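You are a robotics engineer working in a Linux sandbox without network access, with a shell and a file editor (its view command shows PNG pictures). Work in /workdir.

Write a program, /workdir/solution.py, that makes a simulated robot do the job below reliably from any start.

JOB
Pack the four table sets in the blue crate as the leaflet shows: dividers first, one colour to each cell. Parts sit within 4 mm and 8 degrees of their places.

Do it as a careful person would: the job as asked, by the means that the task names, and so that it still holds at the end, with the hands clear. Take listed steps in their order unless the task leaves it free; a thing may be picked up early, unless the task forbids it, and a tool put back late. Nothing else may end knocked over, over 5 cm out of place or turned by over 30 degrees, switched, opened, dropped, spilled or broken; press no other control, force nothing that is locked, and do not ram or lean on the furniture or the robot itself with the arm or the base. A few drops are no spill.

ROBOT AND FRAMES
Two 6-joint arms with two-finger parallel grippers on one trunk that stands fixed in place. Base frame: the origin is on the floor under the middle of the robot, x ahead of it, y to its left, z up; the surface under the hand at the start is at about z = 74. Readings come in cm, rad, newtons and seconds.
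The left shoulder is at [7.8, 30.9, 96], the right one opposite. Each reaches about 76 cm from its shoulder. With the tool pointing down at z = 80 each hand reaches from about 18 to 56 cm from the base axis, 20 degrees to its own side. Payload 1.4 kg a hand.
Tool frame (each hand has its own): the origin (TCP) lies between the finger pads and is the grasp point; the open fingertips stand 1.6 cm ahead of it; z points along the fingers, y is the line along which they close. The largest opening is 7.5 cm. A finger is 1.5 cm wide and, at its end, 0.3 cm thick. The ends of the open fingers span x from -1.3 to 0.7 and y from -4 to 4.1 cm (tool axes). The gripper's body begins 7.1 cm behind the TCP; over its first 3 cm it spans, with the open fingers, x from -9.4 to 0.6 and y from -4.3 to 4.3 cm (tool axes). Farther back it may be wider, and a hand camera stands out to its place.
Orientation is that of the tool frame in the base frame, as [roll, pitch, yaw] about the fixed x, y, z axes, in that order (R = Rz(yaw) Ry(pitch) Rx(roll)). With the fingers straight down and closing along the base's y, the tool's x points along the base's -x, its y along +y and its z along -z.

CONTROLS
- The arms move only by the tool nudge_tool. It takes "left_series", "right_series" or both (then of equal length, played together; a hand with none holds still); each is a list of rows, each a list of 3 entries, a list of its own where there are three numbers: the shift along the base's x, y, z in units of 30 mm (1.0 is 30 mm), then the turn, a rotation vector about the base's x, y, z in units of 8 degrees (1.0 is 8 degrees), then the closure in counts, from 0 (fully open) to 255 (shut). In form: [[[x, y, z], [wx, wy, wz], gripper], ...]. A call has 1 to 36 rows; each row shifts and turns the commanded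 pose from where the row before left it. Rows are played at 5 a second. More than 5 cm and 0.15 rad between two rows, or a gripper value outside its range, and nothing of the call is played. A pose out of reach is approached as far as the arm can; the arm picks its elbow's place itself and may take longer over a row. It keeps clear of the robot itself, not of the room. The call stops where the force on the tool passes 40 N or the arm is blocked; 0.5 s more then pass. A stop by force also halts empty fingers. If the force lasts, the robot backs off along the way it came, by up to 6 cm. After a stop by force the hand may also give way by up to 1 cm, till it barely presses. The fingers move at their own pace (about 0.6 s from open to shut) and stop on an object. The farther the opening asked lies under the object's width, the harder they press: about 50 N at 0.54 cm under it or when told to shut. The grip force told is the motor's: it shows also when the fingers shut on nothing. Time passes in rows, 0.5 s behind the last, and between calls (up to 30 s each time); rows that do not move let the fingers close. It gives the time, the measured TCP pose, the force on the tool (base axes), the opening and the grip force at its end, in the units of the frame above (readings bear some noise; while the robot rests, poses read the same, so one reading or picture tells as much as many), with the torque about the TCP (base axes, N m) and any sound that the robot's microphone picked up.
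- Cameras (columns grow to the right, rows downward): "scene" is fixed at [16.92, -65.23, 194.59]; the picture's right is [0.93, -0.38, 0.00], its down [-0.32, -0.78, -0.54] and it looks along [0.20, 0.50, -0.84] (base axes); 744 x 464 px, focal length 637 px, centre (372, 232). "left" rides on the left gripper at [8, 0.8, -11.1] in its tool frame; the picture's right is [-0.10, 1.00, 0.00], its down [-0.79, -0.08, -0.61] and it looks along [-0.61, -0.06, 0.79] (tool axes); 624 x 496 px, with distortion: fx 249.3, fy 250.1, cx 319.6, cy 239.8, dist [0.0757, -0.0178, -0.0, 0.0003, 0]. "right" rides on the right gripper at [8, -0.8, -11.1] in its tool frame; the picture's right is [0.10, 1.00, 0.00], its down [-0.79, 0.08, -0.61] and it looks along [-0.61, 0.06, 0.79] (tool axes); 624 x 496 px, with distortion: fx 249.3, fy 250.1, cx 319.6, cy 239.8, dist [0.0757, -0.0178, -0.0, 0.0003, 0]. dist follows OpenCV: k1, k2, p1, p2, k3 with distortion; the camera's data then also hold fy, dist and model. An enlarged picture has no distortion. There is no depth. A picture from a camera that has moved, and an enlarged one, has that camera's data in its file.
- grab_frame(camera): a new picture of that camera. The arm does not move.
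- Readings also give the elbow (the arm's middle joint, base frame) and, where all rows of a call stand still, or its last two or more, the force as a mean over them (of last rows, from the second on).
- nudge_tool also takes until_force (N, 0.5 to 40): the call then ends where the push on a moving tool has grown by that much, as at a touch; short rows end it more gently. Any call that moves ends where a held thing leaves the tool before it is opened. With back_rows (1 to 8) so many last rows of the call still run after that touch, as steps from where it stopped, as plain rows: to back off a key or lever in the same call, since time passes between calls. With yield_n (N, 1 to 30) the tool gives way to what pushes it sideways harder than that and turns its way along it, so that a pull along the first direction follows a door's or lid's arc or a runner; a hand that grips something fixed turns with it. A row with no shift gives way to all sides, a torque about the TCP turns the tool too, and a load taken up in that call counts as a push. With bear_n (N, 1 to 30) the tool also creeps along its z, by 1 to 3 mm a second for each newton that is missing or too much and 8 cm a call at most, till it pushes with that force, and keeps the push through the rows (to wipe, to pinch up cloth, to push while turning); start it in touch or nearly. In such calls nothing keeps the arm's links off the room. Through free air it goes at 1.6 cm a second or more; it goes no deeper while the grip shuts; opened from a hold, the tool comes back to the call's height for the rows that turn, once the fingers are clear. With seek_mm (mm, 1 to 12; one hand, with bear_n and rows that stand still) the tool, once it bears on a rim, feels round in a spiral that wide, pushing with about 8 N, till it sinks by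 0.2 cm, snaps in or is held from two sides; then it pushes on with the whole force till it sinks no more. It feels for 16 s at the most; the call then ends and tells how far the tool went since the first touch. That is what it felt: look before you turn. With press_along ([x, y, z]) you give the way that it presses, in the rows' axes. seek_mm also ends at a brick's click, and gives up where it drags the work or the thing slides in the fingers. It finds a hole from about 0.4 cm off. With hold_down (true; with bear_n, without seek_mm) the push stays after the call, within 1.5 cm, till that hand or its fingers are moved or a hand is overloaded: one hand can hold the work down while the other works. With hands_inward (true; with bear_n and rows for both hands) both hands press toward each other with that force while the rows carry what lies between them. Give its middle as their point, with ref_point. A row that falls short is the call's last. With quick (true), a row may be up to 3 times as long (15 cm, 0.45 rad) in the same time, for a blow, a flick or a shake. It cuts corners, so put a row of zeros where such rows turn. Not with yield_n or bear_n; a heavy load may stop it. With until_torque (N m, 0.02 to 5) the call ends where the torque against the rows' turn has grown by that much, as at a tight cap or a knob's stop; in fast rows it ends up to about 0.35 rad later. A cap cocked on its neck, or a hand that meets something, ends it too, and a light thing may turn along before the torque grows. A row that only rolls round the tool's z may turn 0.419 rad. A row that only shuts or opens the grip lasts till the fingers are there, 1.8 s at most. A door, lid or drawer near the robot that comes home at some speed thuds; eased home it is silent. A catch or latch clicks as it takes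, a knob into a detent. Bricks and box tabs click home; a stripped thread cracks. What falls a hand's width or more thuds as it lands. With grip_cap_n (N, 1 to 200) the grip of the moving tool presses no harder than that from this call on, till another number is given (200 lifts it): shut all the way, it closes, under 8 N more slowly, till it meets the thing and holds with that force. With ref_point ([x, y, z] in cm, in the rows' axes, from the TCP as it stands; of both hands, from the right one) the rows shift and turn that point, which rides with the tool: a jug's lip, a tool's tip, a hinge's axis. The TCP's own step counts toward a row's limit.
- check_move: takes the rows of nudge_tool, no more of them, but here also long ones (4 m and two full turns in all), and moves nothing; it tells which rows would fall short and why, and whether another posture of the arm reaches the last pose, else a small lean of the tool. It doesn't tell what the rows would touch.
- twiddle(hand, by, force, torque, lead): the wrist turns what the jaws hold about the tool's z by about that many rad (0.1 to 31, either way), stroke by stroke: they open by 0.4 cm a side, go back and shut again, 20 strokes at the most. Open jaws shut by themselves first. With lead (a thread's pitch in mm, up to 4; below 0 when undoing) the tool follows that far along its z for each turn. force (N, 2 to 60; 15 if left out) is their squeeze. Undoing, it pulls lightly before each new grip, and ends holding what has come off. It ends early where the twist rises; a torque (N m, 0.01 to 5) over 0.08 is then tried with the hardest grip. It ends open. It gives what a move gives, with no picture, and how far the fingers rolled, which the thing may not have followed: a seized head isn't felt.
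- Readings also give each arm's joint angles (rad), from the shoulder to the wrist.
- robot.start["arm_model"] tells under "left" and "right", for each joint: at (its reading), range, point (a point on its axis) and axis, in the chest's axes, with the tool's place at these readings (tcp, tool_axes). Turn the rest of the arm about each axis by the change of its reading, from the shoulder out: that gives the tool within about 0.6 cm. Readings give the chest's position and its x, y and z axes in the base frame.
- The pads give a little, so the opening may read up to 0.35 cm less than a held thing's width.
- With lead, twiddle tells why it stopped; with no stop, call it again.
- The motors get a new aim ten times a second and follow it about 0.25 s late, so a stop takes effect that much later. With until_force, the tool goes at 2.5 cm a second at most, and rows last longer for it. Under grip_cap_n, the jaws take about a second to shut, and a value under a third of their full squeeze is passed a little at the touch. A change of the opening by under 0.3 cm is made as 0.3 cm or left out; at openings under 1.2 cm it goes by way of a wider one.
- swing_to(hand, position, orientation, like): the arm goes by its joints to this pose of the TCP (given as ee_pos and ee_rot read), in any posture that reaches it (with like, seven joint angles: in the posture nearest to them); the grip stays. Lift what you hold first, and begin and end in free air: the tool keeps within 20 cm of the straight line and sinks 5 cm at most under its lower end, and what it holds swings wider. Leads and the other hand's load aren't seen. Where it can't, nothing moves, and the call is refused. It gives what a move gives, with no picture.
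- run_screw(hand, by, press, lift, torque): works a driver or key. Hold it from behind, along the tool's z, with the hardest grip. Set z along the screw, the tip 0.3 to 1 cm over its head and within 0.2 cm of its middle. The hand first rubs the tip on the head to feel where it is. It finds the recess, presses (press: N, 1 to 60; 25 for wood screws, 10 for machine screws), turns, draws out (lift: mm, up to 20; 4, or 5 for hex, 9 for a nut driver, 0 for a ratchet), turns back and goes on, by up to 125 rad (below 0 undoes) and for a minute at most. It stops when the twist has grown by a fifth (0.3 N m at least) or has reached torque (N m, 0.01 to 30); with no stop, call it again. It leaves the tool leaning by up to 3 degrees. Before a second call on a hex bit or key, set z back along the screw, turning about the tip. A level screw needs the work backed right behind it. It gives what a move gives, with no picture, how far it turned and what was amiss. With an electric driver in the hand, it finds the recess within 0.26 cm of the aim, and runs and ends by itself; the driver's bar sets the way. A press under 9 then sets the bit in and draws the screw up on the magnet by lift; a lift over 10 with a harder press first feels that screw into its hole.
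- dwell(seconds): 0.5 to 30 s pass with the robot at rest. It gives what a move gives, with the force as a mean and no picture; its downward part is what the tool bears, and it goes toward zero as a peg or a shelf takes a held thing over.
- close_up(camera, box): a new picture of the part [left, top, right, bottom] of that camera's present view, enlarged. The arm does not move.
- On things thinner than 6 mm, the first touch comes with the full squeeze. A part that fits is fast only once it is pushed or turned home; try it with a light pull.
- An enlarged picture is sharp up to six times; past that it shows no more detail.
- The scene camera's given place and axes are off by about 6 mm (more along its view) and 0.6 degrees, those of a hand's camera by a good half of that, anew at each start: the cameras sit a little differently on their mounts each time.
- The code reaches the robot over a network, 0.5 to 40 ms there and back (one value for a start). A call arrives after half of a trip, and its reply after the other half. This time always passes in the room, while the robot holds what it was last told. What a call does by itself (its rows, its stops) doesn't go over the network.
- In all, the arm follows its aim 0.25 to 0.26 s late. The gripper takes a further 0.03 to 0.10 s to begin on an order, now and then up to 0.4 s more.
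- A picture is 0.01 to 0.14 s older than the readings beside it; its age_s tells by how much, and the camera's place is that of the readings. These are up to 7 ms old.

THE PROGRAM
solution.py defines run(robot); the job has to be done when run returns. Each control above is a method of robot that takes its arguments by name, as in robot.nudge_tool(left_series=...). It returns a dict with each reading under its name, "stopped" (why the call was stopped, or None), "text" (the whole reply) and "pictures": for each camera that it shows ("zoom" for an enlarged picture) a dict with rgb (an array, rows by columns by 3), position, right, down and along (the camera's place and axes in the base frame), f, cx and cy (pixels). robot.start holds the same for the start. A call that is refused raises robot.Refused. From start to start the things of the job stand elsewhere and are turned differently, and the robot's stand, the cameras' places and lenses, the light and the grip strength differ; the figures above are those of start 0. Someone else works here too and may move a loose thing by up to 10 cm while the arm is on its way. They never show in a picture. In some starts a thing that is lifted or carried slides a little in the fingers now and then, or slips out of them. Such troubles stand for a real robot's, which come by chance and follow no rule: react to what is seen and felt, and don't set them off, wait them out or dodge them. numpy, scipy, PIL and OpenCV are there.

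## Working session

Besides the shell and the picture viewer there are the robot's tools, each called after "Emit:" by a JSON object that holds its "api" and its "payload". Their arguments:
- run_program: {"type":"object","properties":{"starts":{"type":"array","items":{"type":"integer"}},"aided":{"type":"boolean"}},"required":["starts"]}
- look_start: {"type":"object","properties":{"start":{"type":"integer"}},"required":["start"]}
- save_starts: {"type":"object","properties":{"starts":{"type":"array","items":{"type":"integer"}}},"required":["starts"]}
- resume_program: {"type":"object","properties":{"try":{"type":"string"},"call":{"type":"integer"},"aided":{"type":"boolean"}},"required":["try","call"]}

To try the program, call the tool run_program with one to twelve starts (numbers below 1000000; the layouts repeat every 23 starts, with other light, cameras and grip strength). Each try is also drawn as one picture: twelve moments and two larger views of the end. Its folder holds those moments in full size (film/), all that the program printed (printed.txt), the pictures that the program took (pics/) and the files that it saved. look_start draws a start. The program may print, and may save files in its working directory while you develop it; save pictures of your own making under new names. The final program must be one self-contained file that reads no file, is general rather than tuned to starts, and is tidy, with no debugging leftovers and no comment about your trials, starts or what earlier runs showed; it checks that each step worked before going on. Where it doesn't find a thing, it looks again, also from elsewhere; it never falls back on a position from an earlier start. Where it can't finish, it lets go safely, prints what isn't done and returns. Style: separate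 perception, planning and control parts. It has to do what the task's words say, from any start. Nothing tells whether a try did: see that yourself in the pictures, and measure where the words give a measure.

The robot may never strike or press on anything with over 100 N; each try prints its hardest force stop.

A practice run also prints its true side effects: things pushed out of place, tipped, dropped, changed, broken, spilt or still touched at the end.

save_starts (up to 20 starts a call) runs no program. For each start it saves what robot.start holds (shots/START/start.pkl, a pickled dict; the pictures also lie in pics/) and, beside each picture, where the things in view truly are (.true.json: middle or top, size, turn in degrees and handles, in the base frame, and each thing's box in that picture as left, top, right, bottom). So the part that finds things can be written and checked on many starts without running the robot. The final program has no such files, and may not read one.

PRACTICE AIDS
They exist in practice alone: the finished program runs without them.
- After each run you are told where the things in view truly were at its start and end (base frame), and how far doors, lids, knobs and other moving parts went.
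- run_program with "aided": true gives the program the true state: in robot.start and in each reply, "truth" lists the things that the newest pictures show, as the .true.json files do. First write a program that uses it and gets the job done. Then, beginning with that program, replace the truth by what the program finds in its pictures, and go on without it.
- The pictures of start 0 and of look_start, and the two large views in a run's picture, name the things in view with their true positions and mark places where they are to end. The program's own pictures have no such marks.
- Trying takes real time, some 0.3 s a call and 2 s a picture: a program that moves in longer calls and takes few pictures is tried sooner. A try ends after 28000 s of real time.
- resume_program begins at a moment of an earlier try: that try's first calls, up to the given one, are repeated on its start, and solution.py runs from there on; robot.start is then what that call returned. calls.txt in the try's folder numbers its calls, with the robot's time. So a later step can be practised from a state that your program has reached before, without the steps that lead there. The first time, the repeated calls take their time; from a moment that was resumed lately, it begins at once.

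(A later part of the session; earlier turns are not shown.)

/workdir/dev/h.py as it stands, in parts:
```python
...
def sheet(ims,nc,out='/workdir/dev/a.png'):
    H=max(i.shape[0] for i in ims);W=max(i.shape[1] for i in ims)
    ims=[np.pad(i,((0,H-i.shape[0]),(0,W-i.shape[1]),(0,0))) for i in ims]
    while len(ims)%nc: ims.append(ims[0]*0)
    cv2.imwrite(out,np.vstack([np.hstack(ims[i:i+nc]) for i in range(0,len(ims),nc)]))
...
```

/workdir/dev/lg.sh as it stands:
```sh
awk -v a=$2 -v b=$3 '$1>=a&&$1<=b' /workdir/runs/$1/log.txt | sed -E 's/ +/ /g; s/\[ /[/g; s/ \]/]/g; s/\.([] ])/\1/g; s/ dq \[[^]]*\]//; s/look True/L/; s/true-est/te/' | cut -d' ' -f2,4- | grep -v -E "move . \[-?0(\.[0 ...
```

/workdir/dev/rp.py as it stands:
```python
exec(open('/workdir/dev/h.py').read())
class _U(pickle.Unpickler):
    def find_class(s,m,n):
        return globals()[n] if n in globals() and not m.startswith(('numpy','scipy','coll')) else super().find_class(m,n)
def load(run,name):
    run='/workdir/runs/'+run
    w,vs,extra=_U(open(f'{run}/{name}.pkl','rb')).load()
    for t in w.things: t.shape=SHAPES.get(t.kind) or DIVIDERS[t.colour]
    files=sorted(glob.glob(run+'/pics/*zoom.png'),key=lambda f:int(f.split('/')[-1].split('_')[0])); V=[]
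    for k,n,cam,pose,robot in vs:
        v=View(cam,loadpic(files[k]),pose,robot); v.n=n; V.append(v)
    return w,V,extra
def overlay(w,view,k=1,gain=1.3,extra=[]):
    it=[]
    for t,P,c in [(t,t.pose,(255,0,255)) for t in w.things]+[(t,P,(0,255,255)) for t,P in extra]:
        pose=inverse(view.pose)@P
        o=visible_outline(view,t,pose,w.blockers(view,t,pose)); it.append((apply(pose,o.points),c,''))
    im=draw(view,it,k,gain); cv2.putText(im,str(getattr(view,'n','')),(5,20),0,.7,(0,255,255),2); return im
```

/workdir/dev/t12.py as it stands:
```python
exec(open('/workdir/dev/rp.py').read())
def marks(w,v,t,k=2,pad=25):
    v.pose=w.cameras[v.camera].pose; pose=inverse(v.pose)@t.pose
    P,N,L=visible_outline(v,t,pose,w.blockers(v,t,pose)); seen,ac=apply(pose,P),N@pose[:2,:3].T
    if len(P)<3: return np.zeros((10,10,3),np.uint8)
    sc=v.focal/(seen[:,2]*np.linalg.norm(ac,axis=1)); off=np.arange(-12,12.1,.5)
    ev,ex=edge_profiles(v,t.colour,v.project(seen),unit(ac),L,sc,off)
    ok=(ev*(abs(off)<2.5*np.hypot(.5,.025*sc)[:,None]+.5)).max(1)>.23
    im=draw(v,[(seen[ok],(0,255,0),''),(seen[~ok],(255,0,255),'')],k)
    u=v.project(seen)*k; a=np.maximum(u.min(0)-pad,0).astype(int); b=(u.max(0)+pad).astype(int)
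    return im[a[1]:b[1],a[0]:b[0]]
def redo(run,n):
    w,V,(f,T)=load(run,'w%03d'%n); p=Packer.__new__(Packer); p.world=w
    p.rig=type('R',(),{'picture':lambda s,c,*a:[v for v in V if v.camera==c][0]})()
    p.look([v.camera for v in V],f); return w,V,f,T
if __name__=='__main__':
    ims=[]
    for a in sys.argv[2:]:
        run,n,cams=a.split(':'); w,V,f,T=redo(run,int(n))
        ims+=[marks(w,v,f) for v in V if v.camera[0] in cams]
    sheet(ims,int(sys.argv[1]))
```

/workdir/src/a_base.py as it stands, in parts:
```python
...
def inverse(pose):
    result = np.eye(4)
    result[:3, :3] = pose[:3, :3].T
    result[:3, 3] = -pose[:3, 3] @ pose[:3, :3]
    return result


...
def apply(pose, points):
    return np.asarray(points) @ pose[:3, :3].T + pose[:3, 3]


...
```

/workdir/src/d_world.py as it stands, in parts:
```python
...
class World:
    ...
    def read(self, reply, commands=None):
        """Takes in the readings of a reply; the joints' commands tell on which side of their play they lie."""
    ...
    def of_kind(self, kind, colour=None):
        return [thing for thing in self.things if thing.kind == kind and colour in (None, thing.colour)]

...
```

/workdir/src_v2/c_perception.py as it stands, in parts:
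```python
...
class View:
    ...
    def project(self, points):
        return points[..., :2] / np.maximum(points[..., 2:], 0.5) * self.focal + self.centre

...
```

Emit:
{"api": "run_program", "payload": {"starts": [7,12], "aided": true}}

```text
start 7: the program ran to its end; ended at 1171 s after 636 calls; force stops 0; side effects: none; picture: runs/017_start7/film.png
truly, at the start (base frame, cm): blue crate middle [49.5, 27.0, 76.3], turned -90.0 degrees; yellow divider middle [61.6, -3.9, 76.5], turned -91.0 degrees; red divider middle [64.9, -3.9, 76.5], turned -91.0 degrees; white side dish middle [39.7, 64.2, 75.6], turned -90.0 degrees; white soup bowl middle [39.6, 5.8, 76.7], turned -91.0 degrees; white tasting cup middle [62.5, 68.5, 77.2], turned -90.0 degrees; white soup spoon middle [38.0, -16.4, 80.7], turned -91.0 degrees; green side dish middle [39.7, 50.7, 75.6], turned -90.0 degrees; green soup bowl middle [39.5, -6.0, 76.7], turned -91.0 degrees; green tasting cup middle [62.5, 60.7, 77.2], turned -90.0 degrees; green soup spoon middle [43.6, -16.5, 80.7], turned -91.0 degrees; white side dish middle [52.2, 64.2, 75.6], turned -90.0 degrees; white soup bowl middle [51.7, -6.1, 76.7], turned -91.0 degrees; white tasting cup middle [62.5, 45.1, 77.2], turned -90.0 degrees; white soup spoon middle [49.2, -16.5, 80.7], turned -91.0 degrees; green side dish middle [52.2, 50.7, 75.6], turned -90.0 degrees
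truly, at the end (base frame, cm): blue crate middle [43.8, 28.4, 77.4], turned -47.0 degrees; yellow divider middle [43.8, 28.4, 77.6], turned -47.0 degrees; red divider middle [43.8, 28.4, 77.6], turned 43.0 degrees; white side dish middle [59.4, 17.8, 75.2], turned -112.0 degrees; white soup bowl middle [39.3, 5.6, 76.7], turned -95.0 degrees; white tasting cup middle [62.5, 68.5, 77.2], turned -90.0 degrees; white soup spoon middle [36.6, -16.7, 80.7], turned -94.0 degrees; green side dish middle [43.2, 19.5, 76.7], turned -45.0 degrees; green soup bowl middle [38.6, -6.2, 76.7], turned -94.0 degrees; green tasting cup middle [62.5, 60.7, 77.2], turned -90.0 degrees; green soup spoon middle [42.2, -17.0, 80.7], turned -94.0 degrees; white side dish middle [43.9, 36.0, 76.9], turned -93.0 degrees; white soup bowl middle [50.8, -7.0, 76.7], turned -94.0 degrees; white tasting cup middle [62.6, 45.1, 77.2], turned -90.0 degrees; white soup spoon middle [47.0, -17.3, 80.7], turned -94.0 degrees; green side dish middle [60.1, 37.8, 75.3], turned -151.0 degrees
Setback: the green dish is not where it was.
Setback: the white dish is not where it was.
Setback: the white dish is not where it was.
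Setback: the fingers missed the green dish.
Setback: the fingers missed the green dish.
Setback: the green dish is not where it was.
Setback: a green dish was not found.
Setback: a green dish was not found.
Setback: a green dish was not found.
Not packed: green dish, white dish, white dish, green dish, green bowl, white bowl, white bowl, green bowl, green cup, white cup, white cup, green cup, green spoon, white spoon, white spoon, green spoon.
real 1670 s cpu 108

start 12: the program ran to its end; ended at 988 s after 544 calls; force stops 0; side effects: none; picture: runs/017_start12/film.png
truly, at the start (base frame, cm): blue crate middle [44.5, 17.0, 76.3], turned -90.0 degrees; yellow divider middle [57.1, -14.8, 76.5], turned -92.0 degrees; red divider middle [60.4, -14.9, 76.5], turned -92.0 degrees; white side dish middle [33.3, 54.0, 75.6], turned -89.0 degrees; white soup bowl middle [35.4, -4.4, 76.7], turned -92.0 degrees; white tasting cup middle [56.1, 58.6, 77.2], turned -89.0 degrees; white soup spoon middle [33.1, -26.7, 80.7], turned -92.0 degrees; green side dish middle [31.6, 40.1, 75.6], turned -35.0 degrees; green soup bowl middle [35.0, -16.2, 76.7], turned -92.0 degrees; green tasting cup middle [56.2, 50.8, 77.2], turned -89.0 degrees; green soup spoon middle [38.7, -26.9, 80.7], turned -92.0 degrees; white side dish middle [45.8, 54.1, 75.6], turned -89.0 degrees; white soup bowl middle [47.2, -16.7, 76.7], turned -92.0 degrees; white tasting cup middle [56.4, 35.2, 77.2], turned -89.0 degrees; white soup spoon middle [44.3, -27.1, 80.7], turned -92.0 degrees; green side dish middle [46.0, 40.6, 75.6], turned -89.0 degrees
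truly, at the end (base frame, cm): blue crate middle [41.0, 15.3, 76.9], turned -71.0 degrees; yellow divider middle [41.0, 15.2, 77.1], turned -71.0 degrees; red divider middle [47.1, 14.3, 78.3], turned -79.0 degrees; white side dish middle [43.0, 25.2, 78.3], turned 178.0 degrees; white soup bowl middle [35.6, -5.0, 76.7], turned -88.0 degrees; white tasting cup middle [56.1, 58.6, 77.2], turned -89.0 degrees; white soup spoon middle [33.4, -26.7, 80.7], turned -92.0 degrees; green side dish middle [45.0, 23.3, 75.9], turned 18.0 degrees; green soup bowl middle [35.1, -16.3, 76.7], turned -92.0 degrees; green tasting cup middle [56.2, 50.8, 77.2], turned -89.0 degrees; green soup spoon middle [39.0, -27.0, 80.7], turned -92.0 degrees; white side dish middle [51.0, 10.8, 77.1], turned -89.0 degrees; white soup bowl middle [47.3, -16.8, 76.7], turned -92.0 degrees; white tasting cup middle [56.4, 35.2, 77.2], turned -89.0 degrees; white soup spoon middle [44.6, -27.2, 80.7], turned -92.0 degrees; green side dish middle [38.5, 5.9, 77.1], turned -54.0 degrees
Setback: the fingers missed the green dish.
Setback: the fingers missed the green dish.
Setback: the green dish is not where it was.
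Setback: the white dish is not where it was.
Setback: the white dish is not where it was.
Setback: a white dish was not found.
Setback: a white dish was not found.
Setback: a white dish was not found.
Setback: a white dish was not found.
Setback: a white dish was not found.
Not packed: white dish, white dish, green dish, green bowl, white bowl, white bowl, green bowl, green cup, white cup, white cup, green cup, green spoon, white spoon, white spoon, green spoon.
real 1427 s cpu 90
```

```bash
cd /workdir; grep -E "PICK|PUT|PLACED|SETBACK|FOUND|TEXT|FINAL" runs/017_start7/log.txt | sed -E 's/ +/ /g' | cut -c1-170 | head -70
```

```text
 39 74.7 FOUND 17 gdis0 [52.2 50. 74.4] wdis1 [52.4 63.6 74.4] wcup2 [63.2 68. 74.4] gcup3 [62.9 60. 74.4] gcup4 [62.7 52.1 74.4] gdis5 [39.5 50.2 74.4] wdis6 [39.7 63.8 
 46 97.5 FOUND 19 gspo16 [ 54.3 -17. 74.4] rdiv17 [64.7 -4.7 74.4] MISSING {}
 47 103.9 PICK ydiv9 right cost 6.4 [61.29 -4.67 74.41] off -7.4 tilt 45 lean -7 elbow 0.77
 61 129.1 PICK ydiv9 left cost 1.2 [36.67 -0.17 90.96] off -8.2 tilt 8 lean 44 elbow 2.34
 74 153.1 PUT ydiv9 [0. 0. 0.4] cost 1.2 elbow 1.48
 117 201.4 PLACED ydiv9 [-2.8 -0.6 1.4] tilt 3.6 misfit 0.51 true-est [ 1.4 0.6 -1.3] tilt 0/4
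 118 206.8 PICK rdiv17 right cost 8.1 [64.44 -4.74 74.34] off -10.2 tilt 45 lean -15 elbow 0.79
 133 232.6 PICK rdiv17 left cost 0.5 [36.91 0.29 90.98] off -5.7 tilt 8 lean 45 elbow 2.37
 145 255.1 PUT rdiv17 [0. 0. 0.4] cost 0.5 elbow 1.78
 188 304.1 PLACED rdiv17 [-2.4 -2.3 0.7] tilt 2.9 misfit 0.69 true-est [ 3.4 1.3 -0.6] tilt 0/3
 188 304.1 PICK rdiv17 left cost 0.0 [49.31 26.2 74.47] off 1.8 tilt 8 lean -3 elbow 1.32
 196 315.6 PUT rdiv17 [0. 0. 0.4] cost 0.1 elbow 1.30
 223 340.7 PLACED rdiv17 [-1. -1.9 0.3] tilt 2.8 misfit 0.35 true-est [ 0.8 0.8 -0.3] tilt 0/3
 223 340.7 PICK gdis5 left cost 0.3 [39.62 50.37 74.27] off -0.5 tilt 33 lean -33 elbow 1.40
 231 355.9 PUT gdis5 [-6.47 -6.47 0.4 ] cost 0.1 elbow 2.22
 244 373.2 PLACED gdis5 [ 1.9 1. -1.1] tilt 2.9 misfit 0.71 true-est [ 0.3 -0.1 1.5] tilt 0/3
 244 373.2 PICK gdis5 left cost 0.6 [43.24 20.24 74.25] off -0.5 tilt 38 lean -32 elbow 2.03
 260 400.4 PUT gdis5 [-6.47 -6.47 0.4 ] cost 0.2 elbow 2.40
 277 423.2 PLACED gdis5 [2.4 2.1 0.2] tilt 2.7 misfit 0.90 true-est [-3.6 3.5 11.2] tilt 1/3
 277 423.2 PICK gdis5 left cost 0.4 [43.36 20.31 74.4 ] off -0.5 tilt 38 lean -33 elbow 2.02
 282 428.3 SETBACK the green dish is not where it was
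 292 454.0 FOUND 18 MISSING {('dish', 'green'): 1}
 299 468.6 FOUND 18 MISSING {('dish', 'green'): 1}
 304 475.6 FOUND 18 MISSING {('dish', 'green'): 1}
 311 489.0 FOUND 18 MISSING {('dish', 'green'): 1}
 320 511.3 FOUND 18 MISSING {('dish', 'green'): 1}
 321 516.3 PICK wdis1 left cost 0.5 [52.37 63.69 74.3 ] off 0.5 tilt 33 lean 33 elbow 1.77
 330 533.3 PUT wdis1 [-6.47 6.47 0.4 ] cost 0.0 elbow 2.19
 352 561.1 SETBACK the white dish is not where it was
 362 585.6 FOUND 17 MISSING {('dish', 'green'): 1, ('dish', 'white'): 1}
 369 597.6 FOUND 17 MISSING {('dish', 'green'): 1, ('dish', 'white'): 1}
 376 613.7 FOUND 17 MISSING {('dish', 'green'): 1, ('dish', 'white'): 1}
 384 632.7 FOUND 17 MISSING {('dish', 'green'): 1, ('dish', 'white'): 1}
 385 638.0 PICK wdis6 left cost 0.3 [39.92 63.78 74.3 ] off -0.5 tilt 33 lean -33 elbow 1.17
 395 655.1 PUT wdis6 [ 6.47 -6.47 0.4 ] cost 0.1 elbow 1.48
 417 683.9 SETBACK the white dish is not where it was
 427 710.5 FOUND 16 MISSING {('dish', 'green'): 1, ('dish', 'white'): 2}
 435 726.2 FOUND 16 MISSING {('dish', 'green'): 1, ('dish', 'white'): 2}
 443 741.2 FOUND 16 MISSING {('dish', 'green'): 1, ('dish', 'white'): 2}
 444 746.0 PICK gdis0 left cost 0.3 [52.31 50.18 74.31] off -0.5 tilt 33 lean -33 elbow 2.15
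 452 759.4 SETBACK the fingers missed the green dish
 463 785.0 FOUND 16 MISSING {('dish', 'green'): 1, ('dish', 'white'): 2}
 471 807.4 FOUND 16 MISSING {('dish', 'green'): 1, ('dish', 'white'): 2}
 479 826.9 FOUND 16 MISSING {('dish', 'green'): 1, ('dish', 'white'): 2}
 486 843.0 FOUND 16 MISSING {('dish', 'green'): 1, ('dish', 'white'): 2}
 487 850.3 PICK gdis0 left cost 0.6 [52.46 50.27 74.18] off -0.5 tilt 33 lean -33 elbow 2.14
 499 871.8 SETBACK the fingers missed the green dish
 511 899.1 FOUND 16 MISSING {('dish', 'green'): 1, ('dish', 'white'): 2}
 519 922.0 FOUND 16 MISSING {('dish', 'green'): 1, ('dish', 'white'): 2}
 527 943.9 FOUND 16 MISSING {('dish', 'green'): 1, ('dish', 'white'): 2}
 528 951.1 PICK gdis0 left cost 0.5 [52.61 50.41 74.2 ] off -0.5 tilt 33 lean -33 elbow 2.13
 537 971.1 PUT gdis0 [6.47 6.47 0.4 ] cost 0.0 elbow 1.31
 559 999.7 SETBACK the green dish is not where it was
 569 1023.1 FOUND 15 MISSING {('dish', 'green'): 2, ('dish', 'white'): 2}
 577 1041.1 FOUND 15 MISSING {('dish', 'green'): 2, ('dish', 'white'): 2}
 585 1060.3 FOUND 15 MISSING {('dish', 'green'): 2, ('dish', 'white'): 2}
 585 1060.3 SETBACK a green dish was not found
 594 1078.5 FOUND 15 MISSING {('dish', 'green'): 2, ('dish', 'white'): 2}
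 602 1097.9 FOUND 15 MISSING {('dish', 'green'): 2, ('dish', 'white'): 2}
 609 1108.3 FOUND 15 MISSING {('dish', 'green'): 2, ('dish', 'white'): 2}
 609 1108.3 SETBACK a green dish was not found
 618 1132.2 FOUND 15 MISSING {('dish', 'green'): 2, ('dish', 'white'): 2}
 626 1149.9 FOUND 15 MISSING {('dish', 'green'): 2, ('dish', 'white'): 2}
 633 1161.1 FOUND 15 MISSING {('dish', 'green'): 2, ('dish', 'white'): 2}
 633 1161.1 SETBACK a green dish was not found
 636 1171.2 FINAL ydiv:0.22/1 rdiv:0.22/2 gdis:99.00/6 wdis:99.00/1 wdis:99.00/1 gdis:99.00/3 gbow:72.45/0 wbow:57.70/0 wbow:72.51/0 gbow:44.42/0 gcup:49.59/0 wcup:62.36/
```

```bash
cd /workdir && grep -E "PICK|PUT|PLACED|SETBACK|FOUND|TEXT|FINAL" runs/017_start12/log.txt | sed -E 's/ +/ /g' | cut -c1-150 | head -24
```

```text
 36 67.1 FOUND 18 wcup0 [56.9 59.6 74.4] wcup1 [57.2 35.8 74.4] wdis2 [46.3 54.9 74.4] gdis3 [46.6 41.3 74.4] gcup4 [56.8 51.6 74.4] gbow5 [ 35.7 -15.
 43 94.0 FOUND 19 rdiv17 [ 61.5 -14.5 74.4] MISSING {}
 44 101.2 PICK ydiv10 right cost 1.5 [ 57.96 -14.15 74.41] off -5.2 tilt 35 lean -2 elbow 0.94
 54 116.7 PUT ydiv10 [0. 0. 0.4] cost 3.1 elbow 1.00
 92 159.6 PLACED ydiv10 [ 0.7 -0.2 0.5] tilt 0.4 misfit 0.19 true-est [-0.5 0.1 -0.5] tilt 0/0
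 93 163.7 PICK rdiv17 right cost 2.5 [ 61.3 -14.18 74.4 ] off -4.9 tilt 45 lean -8 elbow 0.85
 102 178.3 PUT rdiv17 [0. 0. 0.4] cost 3.0 elbow 0.97
 151 236.0 PLACED rdiv17 [-0.3 0.3 0.1] tilt 0.7 misfit 0.17 true-est [ 0.5 -0.5 -0.1] tilt 0/1
 152 241.6 PICK gdis9 left cost 0.2 [32.85 40.24 74.35] off -0.5 tilt 33 lean -33 elbow 1.86
 160 256.7 PUT gdis9 [6.47 6.47 0.4 ] cost 0.0 elbow 1.75
 175 276.4 PLACED gdis9 [-0.2 -1.6 -0.5] tilt 0.7 misfit 0.43 true-est [-0.4 -0.2 0.9] tilt 0/1
 176 280.1 PICK gdis3 left cost 0.2 [46.42 40.95 74.36] off -0.5 tilt 33 lean -33 elbow 1.55
 185 295.3 PUT gdis3 [-6.47 -6.47 0.4 ] cost 0.0 elbow 2.30
 197 311.4 PLACED gdis3 [-2.5 1.2 -1. ] tilt 0.7 misfit 0.71 true-est [ 0.1 -0.4 1.4] tilt 0/1
 197 311.4 PICK gdis3 left cost 0.7 [38.45 11.06 74.29] off -0.5 tilt 33 lean -20 elbow 1.97
 213 337.2 PUT gdis3 [-6.47 -6.47 0.4 ] cost 0.0 elbow 2.31
 235 363.8 PLACED gdis3 [-12. -25.8 -0.9] tilt 3.8 misfit 6.97 true-est [11.7 26.9 10.3] tilt 2/4
 235 363.8 PICK gdis3 left cost 1.5 [37.44 8.22 74.29] off -0.5 tilt 33 lean -9 elbow 1.86
 253 392.1 SETBACK the fingers missed the green dish
 256 397.9 PICK gdis3 left cost 0.7 [37.38 7.99 74.68] off -0.5 tilt 38 lean -21 elbow 2.36
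 268 416.8 SETBACK the fingers missed the green dish
 271 422.6 PICK gdis3 left cost 0.6 [38.24 6.62 74.75] off -0.5 tilt 33 lean -23 elbow 1.92
 276 425.7 SETBACK the green dish is not where it was
 286 448.8 FOUND 18 MISSING {('dish', 'green'): 1}
```

```bash
cd /workdir && sh dev/lg.sh 017_start7 47 145 175 | grep -v "move . \[-\?0\.[0-9]* -\?0\.[0-9]* -\?0\.[0-4]"
```

```text
47 move l [20.41 -26.25 -0.22] miss [-0.9 -0.2 1] F [-7 0 -5] 7.5
47 PICK ydiv9 right cost 6.4 [61.29 -4.67 74.41] off -7.4 tilt 45 lean -7 elbow 0.77
48 move r [2.59 8.62 -16.16] miss [1.5 -0.4 0.1] F [-16 -3 1] 2.28
49 L r:123/133,89/99 | d [0.7 1.4 0.1 0.3 -0.1 0.4] te [0.9 -1.6 -1.2] tilt 0/1 
50 move r [0.16 0.28 -3.51] miss [1.3 1.2 1.5] F [-12 -2 2] 2.28
52 L r:89/102,29/46 s:71/76,85/88 | d [1.1 -0.3 -0.3 0.1 -0.1 0] te [-0.6 -2.5 -1.1] tilt 0/1 
53 move r [-0.19 -0.04 -0.63] miss [1 0.1 -2.7] F [-8 -1 1] 2.28
54 grip 0 -> 0.2 60.2
55 move r [-0.69 -0.21 6.73] miss [-2.8 -0.8 -1.4] F [-3 0 -3] 0.2
57 L r:111/113,18/19 s:49/50,51/51 | d [0.7 0 0.5 0 -0.5 0] te [-0.9 -3 -1.1] tilt 6/6 [11.24 -18.1 2.25 11.19 -43.5 2.18]
58 move l [-11.73 -5.31 4.52] miss [-0.9 0.3 -0.8] F [2 -1 3] 7.5
59 move r [-29.6 7.5 9.45] miss [-1.2 -0.4 -2.3] F [4 5 0] 0.2
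61 L l:0/0,108/114 r:125/139,18/18 | d [-0.4 -0 0.1 -0 -0.1 -0] te [0.5 0.3 0.1] tilt 44/44 [-5.24 -16.08 12.44 -19.63 -37.01 12.12]
61 PICK ydiv9 left cost 1.2 [36.67 -0.17 90.96] off -8.2 tilt 8 lean 44 elbow 2.34
62 move l [9.15 -12.65 -8] miss [-0.2 2 -1.2] F [0 1 3] 2.2
64 L l:0/0,119/121 r:130/139,19/19 | d [-0.2 0.1 -0.4 0.1 0.3 0] te [0.9 1.3 0.7] tilt 44/44 [-5.25 -16.21 12.37 -19.72 -37.08 12.07]
65 move l [1.88 -1.69 -2.48] miss [-0.7 -0.7 0.6] F [-5 4 -2] 2.2
67 L l:0/0,94/102 s:42/42,23/39 | d [-0.1 0 -0 0 -0.1 0] te [1 1.6 1.2] tilt 44/44 [-5.27 -16.23 12.32 -19.71 -37.12 12.01]
69 move l [-0.02 0.01 -0.63] miss [0.8 -0.5 1.3] F [-2 1 1] 2.2
71 grip 0 -> 0.2 59.7
72 grip 1.8 -> 1.8 0.0
73 move r [-2.88 1.99 3.58] miss [-1.4 -2.3 -4.3] F [2 0 -4] 1.8
74 move r [4.28 -7.09 15.35] miss [-1.8 -0.1 -2.7] F [1 2 -3] 7.5
74 PUT ydiv9 [0 0 0.4] cost 1.2 elbow 1.48
75 move l [10.31 27.04 -9.81] miss [-0.3 2 -1.4] F [-11 -2 0] 0.2
77 L l:118/120,39/39 r:131/131,126/127 | d [0.3 0.1 0.3 0 -0.7 0] te [1.1 1.1 -1.3] tilt 1/1 [-0.13 -12.84 2.22 0.1 12.56 1.84]
78 move l [-0.1 0.12 -1.09] miss [-2.9 0.3 -3.4] F [0 -1 2] 0.2
81 L s:135/136,134/135 l:115/116,37/39 r:132/133,122/123 | d [-0.3 0 -0.3 -0 0.3 0] te [1 0.6 -0.7] tilt 4/4 [-0.31 -12.76 1.74 -0.37 12.59 0.2]
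82 move l [0.37 -0.08 -0] miss [-2.4 -0.7 0] F [-2 0 1] 0.2
85 move l [-0.3 -0.03 -0.94] miss [1.9 0.5 0.3] F [0 -1 3] 0.2
88 L s:126/127,130/131 l:112/113,34/36 r:130/130,119/120 | d [0.2 -0 0 -0 0 -0] te [0.5 -0.1 -0.8] tilt 4/4 [-0.08 -12.8 0.9 -0.1 12.55 -0.74]
89 move l [0 0.26 -0.36] miss [0.3 0.1 2.2] F [9 -1 -1] 0.2
95 move l [-0.48 -0.05 -1.37] miss [3.5 -1 4.9] F [-4 -2 4] 0.2
96 move l [-0.32 -0.04 -0.88] miss [3.1 -3.2 2.4] F [-5 0 5] 0.2
99 L s:116/117,124/124 l:96/98,26/26 r:116/116,116/117 | d [0.5 0 1.1 -0 -0.8 0] te [0.3 -0 -0.5] tilt 7/7 [0.2 -13.05 0.18 -0.1 12.19 -2.65]
100 move l [0 0.41 1.34] miss [0.2 -1.8 1.2] F [10 1 0] 0.2
106 move l [-0.47 -0.05 -1.31] miss [3.1 -0.8 -0.1] F [-1 -1 2] 0.2
109 L s:118/118,121/121 l:93/96,27/28 r:115/118,111/111 | d [-0.2 0 0.1 0 0.1 0] te [0 0.3 -0.9] tilt 4/4 [-0.03 -12.75 -0.76 -0.01 12.6 -2.45]
110 move l [-0.04 -0.19 -2.53] miss [0.7 -0.8 5.1] F [4 1 7] 0.2
113 L s:130/130,96/104 l:76/76,20/20 r:110/110,88/94 | d [0 -0 -0 -0 -0 -0] te [-0.1 0.1 -0.1] tilt 0/0 [-0.01 -12.71 -4.17 0.02 12.69 -4.2]
114 grip 1.8 -> 1.8 0.1
115 move l [0.05 0.01 4.99] miss [2.3 0.4 2.6] F [-1 1 -4] 1.8
117 L l:103/104,130/130 r:129/129,107/110 | d [0.6 -2.8 1.4 -3.6 0 -0.1] te [1.4 0.6 -1.3] tilt 0/4 [-0.3 -12.76 -4.06 -0.25 12.64 -4.06]
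117 PLACED ydiv9 [-2.8 -0.6 1.4] tilt 3.6 misfit 0.51 te [1.4 0.6 -1.3] tilt 0/4
118 move l [-12.72 -10.23 16.55] miss [-2 1.4 -0.5] F [5 -4 3] 7.5
118 PICK rdiv17 right cost 8.1 [64.44 -4.74 74.34] off -10.2 tilt 45 lean -15 elbow 0.79
119 move r [31.96 -4.61 -29.85] miss [-0.7 0.1 0] F [-14 -1 0] 2.52
120 L r:107/116,92/103 | d [0.2 -0.3 0 -0.1 0 -0] te [-0.6 -0.7 -0] tilt 0/0 
121 move r [0.96 -0.08 -3.72] miss [-0.8 1.8 -0.2] F [-13 0 2] 2.52
123 L r:66/78,38/40 s:77/77,92/98 | d [-0.3 0.1 -0.1 0.1 -0 0] te [-0.4 -0.2 -0] tilt 0/0 
126 grip 0 -> 0.28 60.1
127 move r [-1.34 -0.13 6.6] miss [0 -5.3 1] F [8 0 -1] 0.2
129 L r:87/95,21/21 s:39/39,56/56 | d [-0.4 0.1 2.6 0 -0.7 0] te [0.2 -1.4 -1.3] tilt 15/15 [14.89 -19.05 2.74 14.37 -44.45 2.46]
130 move l [-8.72 -2.83 5.22] miss [-0.9 0.9 -2.1] F [3 0 2] 7.5
131 move r [-33.94 9.08 9.43] miss [-1.5 -0.3 -2.2] F [3 6 0] 0.2
133 L l:0/0,85/120 r:117/127,21/21 | d [2.9 0.1 -0 0 -0.6 0] te [-1.4 -2.8 -0.3] tilt 45/45 [-5.08 -15.58 12.25 -19.4 -36.56 12.44]
133 PICK rdiv17 left cost 0.5 [36.91 0.29 90.98] off -5.7 tilt 8 lean 45 elbow 2.37
134 move l [7.67 -14.21 -7.95] miss [-1 0.9 -1.8] F [-1 1 3] 2.24
136 look False l:0/0,0/117 r:118/127,21/21 | d [0.1 -0 0.2 -0 -0.1 -0] te [-1.2 -2.6 -0] tilt 45/45 [-5.14 -15.57 12.25 -19.38 -36.6 12.39]
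137 move l [1.85 -1.89 -2.4] miss [0.8 1.2 0.9] F [-5 3 -2] 2.24
139 look False l:0/0,0/94 s:43/43,28/44 | d [-1.2 0.1 0.3 0 0 0] te [0.7 -1.3 -0.1] tilt 45/45 [-5.31 -15.72 12.24 -19.59 -36.72 12.41]
141 move l [-0.02 0.02 -0.6] miss [-0.2 -0.3 0.3] F [-2 2 0] 2.24
142 grip 0 -> 0.2 60.1
143 grip 1.8 -> 1.8 0.0
144 move r [-2.99 1.96 3.5] miss [0.6 -0.7 -1.1] F [3 0 -4] 1.8
145 move r [20.12 -7.81 2.58] miss [1.1 -0.5 -0.3] F [-7 1 -2] 7.5
145 PUT rdiv17 [0 0 0.4] cost 0.5 elbow 1.78
```

```bash
cd /workdir && sh dev/lg.sh 017_start12 152 236 150
```

```text
152 move r [6.24 -22.75 33.07] miss [4.5 1.9 3.8] F [7 2 4] 7.5
152 PICK gdis9 left cost 0.2 [32.85 40.24 74.35] off -0.5 tilt 33 lean -33 elbow 1.86
153 move l [-5.66 3.45 -29.3] miss [-1.3 -0.2 -1.9] F [-2 -1 2] 1.93
154 L l:145/151,64/66 | d [-8.6 -0.3 -0.4 -0.1 -0.2 0] te [0.2 1.6 0.9] tilt 0/0 
155 move l [-0.2 -2 -3.02] miss [-0.3 1.2 0.3] F [-1 0 2] 1.93
156 L l:133/140,71/76 | d [-0.2 -0.9 -0.1 0 0 -0] te [-0.4 1.6 1.3] tilt 0/0 
157 move l [0.3 -0.2 0.14] miss [-0.6 0.7 -0.2] F [-2 -1 2] 1.93
158 move l [-0.23 -0.23 -0.45] miss [-0.6 -0.6 -0.7] F [-3 -2 3] 1.93
159 grip 0 -> 0.32 60.0
160 move l [0.12 0 6.59] miss [0.4 2.1 -3.5] F [0 2 -4] 0.32
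160 PUT gdis9 [6.47 6.47 0.4] cost 0.0 elbow 1.75
161 move l [17.38 -18.94 2.27] miss [-2.9 0.1 -1.8] F [-7 1 -1] 0.32
162 L l:54/55,56/61 | d [-0.1 -0.9 -1.6 -0.5 0.4 -0.1] te [-1 1.1 3] tilt 16/15 
163 move l [0.28 -0.04 -5.59] miss [-0.8 1.5 -1.6] F [1 2 2] 0.32
165 L l:50/50,49/59 r:70/71,52/64 | d [-0.7 2.8 1.8 0.5 0.1 0.1] te [0.1 -0.3 0] tilt 16/16 
166 move l [0.61 -0.19 0.15] miss [-2.7 1.7 -1.1] F [-3 1 2] 0.32
171 move l [-0.49 -0.02 -1.16] miss [0.6 0.5 1.3] F [-1 0 3] 0.32
172 grip 2.3 -> 2.31 0.2
173 move l [-1.1 1.03 4.74] miss [-0.8 2 -1.7] F [-1 -2 -4] 2.31
175 L l:60/60,66/67 r:75/75,49/65 | d [-1.3 -1 -0.5 -0.7 -0.3 -0] te [-0.4 -0.2 0.9] tilt 0/1 
175 PLACED gdis9 [-0.2 -1.6 -0.5] tilt 0.7 misfit 0.43 te [-0.4 -0.2 0.9] tilt 0/1
176 move r [-12.04 -2.06 -16.58] miss [-0.3 0 -1.6] F [6 2 1] 7.5
176 PICK gdis3 left cost 0.2 [46.42 40.95 74.36] off -0.5 tilt 33 lean -33 elbow 1.55
177 move l [-4.49 19.42 -2.7] miss [0.3 0.6 -0] F [-6 -6 2] 1.91
178 L l:60/65,63/65 | d [0.6 0.8 -0 -0.1 -0 0] te [0.3 0.1 0.3] tilt 0/0 
179 move l [1 -1.53 -3.23] miss [0 2.8 1.2] F [0 1 3] 1.91
180 L l:51/56,68/76 | d [0.1 0.1 -0 -0 -0 0] te [0.4 -0.2 0.4] tilt 0/0 
181 move l [0.46 -0.44 0.4] miss [0.7 1.5 -0.7] F [-1 -1 2] 1.91
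183 move l [-0.39 -0.28 -0.97] miss [-0.4 0.2 0.1] F [-2 0 3] 1.91
184 grip 0 -> 0.42 60.0
185 move l [0.06 0.09 6.54] miss [-2 2.2 -3.1] F [-1 0 -5] 0.42
185 PUT gdis3 [-6.47 -6.47 0.4] cost 0.0 elbow 2.30
186 move l [-8.29 -31.93 1.99] miss [-3.1 4.3 -3.2] F [7 -1 -1] 0.42
187 L l:112/114,62/65 | d [-0.9 -3.7 -3.9 -0.5 -1.5 -0.1] te [-1.8 1 4.1] tilt 16/15 
188 move l [0.16 -0.17 -4.91] miss [-0.5 2.2 -0.3] F [0 -1 3] 0.42
190 L l:111/111,59/63 r:124/126,55/64 | d [-1 1.8 1.2 -0.1 0.4 -0.1] te [-0.5 0.3 2.4] tilt 16/15 
191 move l [0.79 -0.33 0.19] miss [-2.2 1.3 -1] F [0 -1 2] 0.42
193 move l [-0.6 0.22 -1.22] miss [0.2 0.4 -0.4] F [0 -1 2] 0.42
194 grip 2.3 -> 2.31 0.9
195 move l [-1.07 1.02 4.81] miss [-0.1 1.6 -2.3] F [-1 -2 -4] 2.31
197 L l:110/110,64/67 r:133/136,54/72 | d [-0.9 2.6 -1 0.5 0.4 -0] te [0.1 -0.4 1.4] tilt 0/1 
197 PLACED gdis3 [-2.5 1.2 -1] tilt 0.7 misfit 0.71 te [0.1 -0.4 1.4] tilt 0/1
197 PICK gdis3 left cost 0.7 [38.45 11.06 74.29] off -0.5 tilt 33 lean -20 elbow 1.97
198 move l [3.87 2.67 -2.73] miss [0.6 0.6 1.3] F [-6 -1 1] 1.91
199 L l:81/81,62/64 | d [-0.3 -0.5 0.1 -0.4 -0.4 -0] te [0.2 0.1 1.3] tilt 0/0 
200 move l [-0.06 -1.32 -3.59] miss [0.6 5.3 1.8] F [1 4 4] 1.93
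201 L l:81/82,49/58 | d [0.1 0.3 -0.1 0 0.2 -0] te [0.3 -0.1 1.4] tilt 1/0 
202 move l [0.24 -0.97 0.36] miss [-2.1 9.4 -3.3] F [-2 2 3] 1.95
203 move l [0.24 -0.94 0.36] miss [-2.4 9.4 -3.6] F [-2 2 3] 1.95
204 move l [0.24 -0.94 0.36] miss [-2.4 9.4 -3.5] F [-1 2 3] 1.95
205 move l [0.24 -0.94 0.36] miss [-2.4 9.4 -3.6] F [-1 2 3] 1.95
206 move l [0.25 -0.94 0.36] miss [-2.4 9.5 -3.6] F [-1 3 1] 1.95
207 move l [0.24 -0.95 0.37] miss [-2.2 9.5 -3.5] F [0 2 3] 1.95
208 move l [0.24 -0.95 0.37] miss [-2.4 9.5 -3.8] F [0 3 2] 1.95
209 move l [0.24 -0.95 0.37] miss [-2.2 9.6 -3.8] F [-2 2 2] 1.95
210 move l [-0.34 0.07 -0.58] miss [1.4 0.3 1.9] F [-3 2 3] 1.91
211 move l [-0.12 0.02 -0.2] miss [1 0 0.1] F [-3 1 4] 1.91
212 grip 0 -> 0.86 59.5
213 move l [-0.09 -1.12 6.53] miss [-12.6 15 -16.3] F [2 1 -8] 0.21
213 PUT gdis3 [-6.47 -6.47 0.4] cost 0.0 elbow 2.31
214 move l [-1.42 -4.19 3.94] miss [0.7 0.5 -0.1] F [7 -1 0] 0.21
215 look False l:9/111,10/60 | d [0 0 0 0 0 0] 
216 move l [-0.08 -0.08 -5.74] miss [-1.4 -0.8 10] F [-5 3 13] 0.21
218 look False l:13/115,6/60 r:9/130,6/65 | d [0 0 0 0 0 0] te [-2.1 7.7 -16.7] tilt 1/15 
219 move l [0.99 -0.32 0.23] miss [-8.5 4.4 -2] F [-4 0 6] 0.21
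220 move l [0.9 -0.43 0.27] miss [-9 3.8 -2.4] F [-2 1 6] 0.21
221 move l [0.89 -0.39 0.25] miss [-8.8 3.7 -2.4] F [-2 0 5] 0.21
222 move l [0.88 -0.37 0.24] miss [-9.1 3.2 -2.5] F [-2 0 5] 0.21
223 move l [0.92 -0.28 0.21] miss [-8.8 3.2 -2.3] F [-3 2 5] 0.21
224 move l [0.87 -0.34 0.23] miss [-8.7 3.3 -2.2] F [-3 1 4] 0.21
225 move l [0.87 -0.33 0.22] miss [-8.9 2.9 -2.2] F [-2 1 4] 0.21
226 move l [0.9 -0.24 0.19] miss [-8.8 2.7 -2] F [-1 0 3] 0.21
227 move l [-0.86 0.33 -1.77] miss [8 -4.9 13] F [-7 2 12] 0.21
228 move l [-0.67 0.26 -1.36] miss [7.1 -2.7 11.3] F [-8 2 14] 0.21
229 grip 2.3 -> 2.31 0.6
230 move l [-1.03 1.03 4.8] miss [-1.5 2.1 -0.8] F [-1 -2 -3] 2.31
232 look False l:7/112,4/67 r:8/137,5/72 | d [0 0 0 0 0 0] te [0.1 1.6 9.4] tilt 2/0 
235 L s:20/132,0/0 l:6/113,14/49 r:12/137,46/60 | d [-26.9 -9.5 -0.9 0.7 3.7 -0] te [11.7 26.9 10.3] tilt 2/4 
235 PLACED gdis3 [-12 -25.8 -0.9] tilt 3.8 misfit 6.97 te [11.7 26.9 10.3] tilt 2/4
235 PICK gdis3 left cost 1.5 [37.44 8.22 74.29] off -0.5 tilt 33 lean -9 elbow 1.86
236 move l [3.31 -0.62 -3.54] miss [0.1 0.5 0.1] F [-5 3 0] 1.89
```

```bash
cd /workdir && sh dev/lg.sh 017_start7 223 244 150; sh dev/lg.sh 017_start7 444 452 150; python3 dev/t12.py 2 017_start7:117:lr 017_start7:136:l 017_start7:244:r 2>&1 | tail -5
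```

```text
223 L l:81/84,102/105 r:123/125,110/117 | d [-1 -1.9 0.3 -2.8 0.3 0] te [0.8 0.8 -0.3] tilt 0/3 [12.6 -0.18 -4.24 -12.8 -0.19 -4.09]
223 PLACED rdiv17 [-1 -1.9 0.3] tilt 2.8 misfit 0.35 te [0.8 0.8 -0.3] tilt 0/3
223 PICK gdis5 left cost 0.3 [39.62 50.37 74.27] off -0.5 tilt 33 lean -33 elbow 1.40
224 move l [-16.1 30.59 -3.2] miss [-1.8 -1.2 -3.5] F [0 -1 2] 1.8
225 L l:97/105,76/81 | d [0.1 -0.6 0.2 -0 0 -0] te [0.8 -0.6 1.2] tilt 0/0 
226 move l [1.06 -1.38 -2.9] miss [-0.9 -0.7 -0.7] F [0 1 3] 1.8
227 L l:85/95,63/75 | d [0.7 -0.8 -0 0 0 -0] te [0.3 -0 1.2] tilt 0/0 
228 move l [0.52 -0.09 0.18] miss [-0.6 0.9 -0.3] F [1 1 1] 1.8
229 move l [-0.15 -0.19 -0.47] miss [-1.3 -1.1 -2.7] F [-3 -3 3] 1.8
230 grip 0 -> 0.4 59.9
231 move l [0.01 0.1 6.61] miss [0.2 4.1 1.8] F [-2 0 -4] 0.4
231 PUT gdis5 [-6.47 -6.47 0.4] cost 0.1 elbow 2.22
232 move l [3.24 -32.96 1.69] miss [-4 1.5 -0.6] F [8 1 -1] 0.36
233 L l:112/121,51/61 | d [-2.6 1.1 -0.9 0.5 -0.2 -0.4] te [-0.7 -1.5 1] tilt 15/17 
234 move l [0.89 -0.16 -5.42] miss [-2.6 1.6 -0.6] F [2 0 3] 0.36
236 L l:114/115,49/61 r:132/135,52/61 | d [-2 0.1 -0.7 0.1 1.5 -0.9] te [1 -0.1 2] tilt 14/16 
237 move l [0.81 -0 0.17] miss [-2.4 1.5 -1.6] F [3 -1 1] 0.36
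240 move l [-0.5 0.02 -0.99] miss [-0.4 0.5 -0.5] F [-1 1 3] 0.36
241 grip 2.3 -> 2.28 0.0
242 move l [-1.16 1.11 4.7] miss [0.9 -0.8 2] F [0 -2 -4] 2.26
244 L l:113/114,65/68 r:140/142,56/63 | d [2.1 -0.6 -1.1 2.5 1.5 -0] te [0.3 -0.1 1.5] tilt 0/3 
244 PLACED gdis5 [1.9 1 -1.1] tilt 2.9 misfit 0.71 te [0.3 -0.1 1.5] tilt 0/3
244 PICK gdis5 left cost 0.6 [43.24 20.24 74.25] off -0.5 tilt 38 lean -32 elbow 2.03
444 move r [10.8 11.52 3.24] miss [-1.5 1.6 -1.1] F [-13 -2 -4] 7.5
444 PICK gdis0 left cost 0.3 [52.31 50.18 74.31] off -0.5 tilt 33 lean -33 elbow 2.15
445 move l [26.08 -7.83 -20.37] miss [-2.6 4.6 -2.1] F [0 0 3] 1.86
446 L l:0/21,61/66 | d [-0.2 -1.1 -0.5 -0.3 0 -0] 
447 move l [1.76 0.34 -3.22] miss [7.3 6.6 12.7] F [-7 -4 8] 1.86
448 L l:0/20,52/56 | d [0.1 0.2 -0.2 -0.1 0 -0] 
450 move l [-0.66 -0.33 -1.8] miss [7.8 2.4 15.8] F [-8 -5 11] 1.84
451 move l [-0.58 -0.29 -1.59] miss [11.5 6.2 12.8] F [-5 -2 9] 1.84
452 grip 0 -> 0.0 41.3
452 SETBACK the fingers missed the green dish
                                     ~~~~^^^^^^^^^^^^
  File "/workdir/dev/t12.py", line 15, in redo
    p.look([v.camera for v in V],f); return w,V,f,T
    ^^^^^^
AttributeError: 'Packer' object has no attribute 'look'
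```

```bash
cd /workdir && cat dev/t12.py
```

```text
exec(open('/workdir/dev/rp.py').read())
def marks(w,v,t,k=2,pad=25):
    v.pose=w.cameras[v.camera].pose; pose=inverse(v.pose)@t.pose
    P,N,L=visible_outline(v,t,pose,w.blockers(v,t,pose)); seen,ac=apply(pose,P),N@pose[:2,:3].T
    if len(P)<3: return np.zeros((10,10,3),np.uint8)
    sc=v.focal/(seen[:,2]*np.linalg.norm(ac,axis=1)); off=np.arange(-12,12.1,.5)
    ev,ex=edge_profiles(v,t.colour,v.project(seen),unit(ac),L,sc,off)
    ok=(ev*(abs(off)<2.5*np.hypot(.5,.025*sc)[:,None]+.5)).max(1)>.23
    im=draw(v,[(seen[ok],(0,255,0),''),(seen[~ok],(255,0,255),'')],k)
    u=v.project(seen)*k; a=np.maximum(u.min(0)-pad,0).astype(int); b=(u.max(0)+pad).astype(int)
    return im[a[1]:b[1],a[0]:b[0]]
def redo(run,n):
    w,V,(f,T)=load(run,'w%03d'%n); p=Packer.__new__(Packer); p.world=w
    p.rig=type('R',(),{'picture':lambda s,c,*a:[v for v in V if v.camera==c][0]})()
    p.look([v.camera for v in V],f); return w,V,f,T
if __name__=='__main__':
    ims=[]
    for a in sys.argv[2:]:
        run,n,cams=a.split(':'); w,V,f,T=redo(run,int(n))
        ims+=[marks(w,v,f) for v in V if v.camera[0] in cams]
    sheet(ims,int(sys.argv[1]))
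```

```bash
cd /workdir && sed -i 's/p=Packer.__new__(Packer); p.world=w$/p=Scout.__new__(Scout); p.world=w/' dev/t12.py && sed -i 's/def marks(w,v,t,k=2,pad=25)/def marks(w,v,t,k=float(os.environ.get("K",1.5)),pad=25)/' dev/t12.py && python3 dev/t12.py 2 017_start7:117:lr 017_start7:136:l 017_start7:244:r 2>&1 | tail -5; python3 -c "
import cv2; print(cv2.imread('/workdir/dev/a.png').shape)"
```

```text
(1078, 722, 3)
```

View /workdir/dev/a.png

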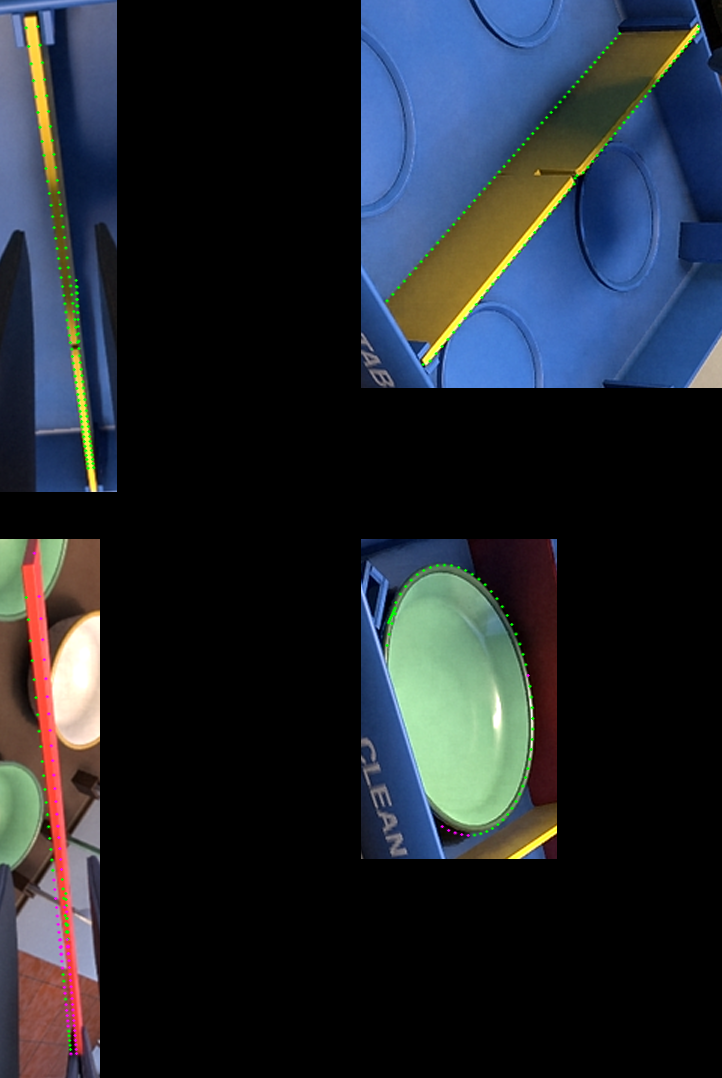

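```bash
cd /workdir && cat > dev/t14.py <<'E'
exec(open('/workdir/dev/rp.py').read())
ims=[]
for a in sys.argv[2:]:
    run,n,cams,kind=a.split(':'); w,V,(f,T)=load(run,'w%03d'%int(n))
    for v in V:
        if v.camera[0] not in cams: continue
        t=f if kind=='' else min(w.of_kind(kind,'green'),key=lambda t:np.linalg.norm(v.project(apply(inverse(v.pose),t.middle))-v.size/2))
        u=v.project(apply(inverse(v.pose)@t.pose,t.shape.corners)); c=(u.min(0)+u.max(0))/2; r=(u.max(0)-u.min(0)).max()/2*1.15
        k=340/(2*r); M=np.array([[k,0,170-k*c[0]],[0,k,170-k*c[1]]])
        ims.append(cv2.warpAffine(np.clip(v.rgb[:,:,::-1]*1.2,0,255).astype(np.uint8),M,(340,340),flags=cv2.INTER_CUBIC))
sheet(ims,int(sys.argv[1]))
E
ls runs/017_start7/w0[0-4]*; python3 dev/t14.py 4 017_start7:244:lr: 017_start12:175:lr: 017_start12:197:lr: 017_start12:165:lr: 017_start7:049:r:bowl 017_start12:154:l:cup 017_start7:225:l:cup 017_start12:045:r:bowl
```

```text
runs/017_start7/w009.pkl
runs/017_start7/w012.pkl
runs/017_start7/w014.pkl
runs/017_start7/w017.pkl
runs/017_start7/w018.pkl
runs/017_start7/w020.pkl
runs/017_start7/w023.pkl
runs/017_start7/w025.pkl
runs/017_start7/w027.pkl
runs/017_start7/w028.pkl
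runs/017_start7/w030.pkl
runs/017_start7/w032.pkl
runs/017_start7/w034.pkl
runs/017_start7/w036.pkl
runs/017_start7/w038.pkl
runs/017_start7/w039.pkl
runs/017_start7/w041.pkl
runs/017_start7/w043.pkl
runs/017_start7/w045.pkl
runs/017_start7/w046.pkl
runs/017_start7/w049.pklTraceback (most recent call last):
  File "/workdir/dev/t14.py", line 4, in <module>
    run,n,cams,kind=a.split(':'); w,V,(f,T)=load(run,'w%03d'%int(n))
                                            ~~~~^^^^^^^^^^^^^^^^^^^^
  File "<string>", line 7, in load
FileNotFoundError: [Errno 2] No such file or directory: '/workdir/runs/017_start12/w045.pkl'
```

View /workdir/dev/a.png

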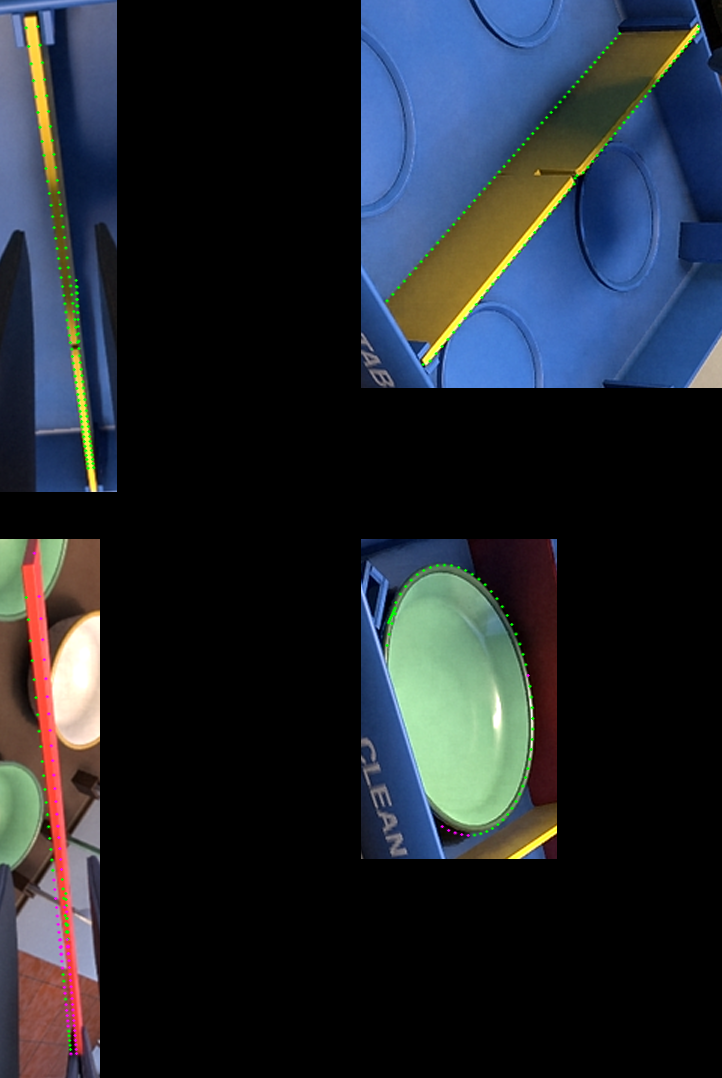

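```bash
cd /workdir && python3 dev/t14.py 4 017_start7:244:lr: 017_start12:175:lr: 017_start12:197:lr: 017_start12:165:lr: 017_start7:049:r:bowl 017_start12:154:l:cup 017_start7:225:l:cup 017_start12:046:r:bowl
```

```text
(no output)
```

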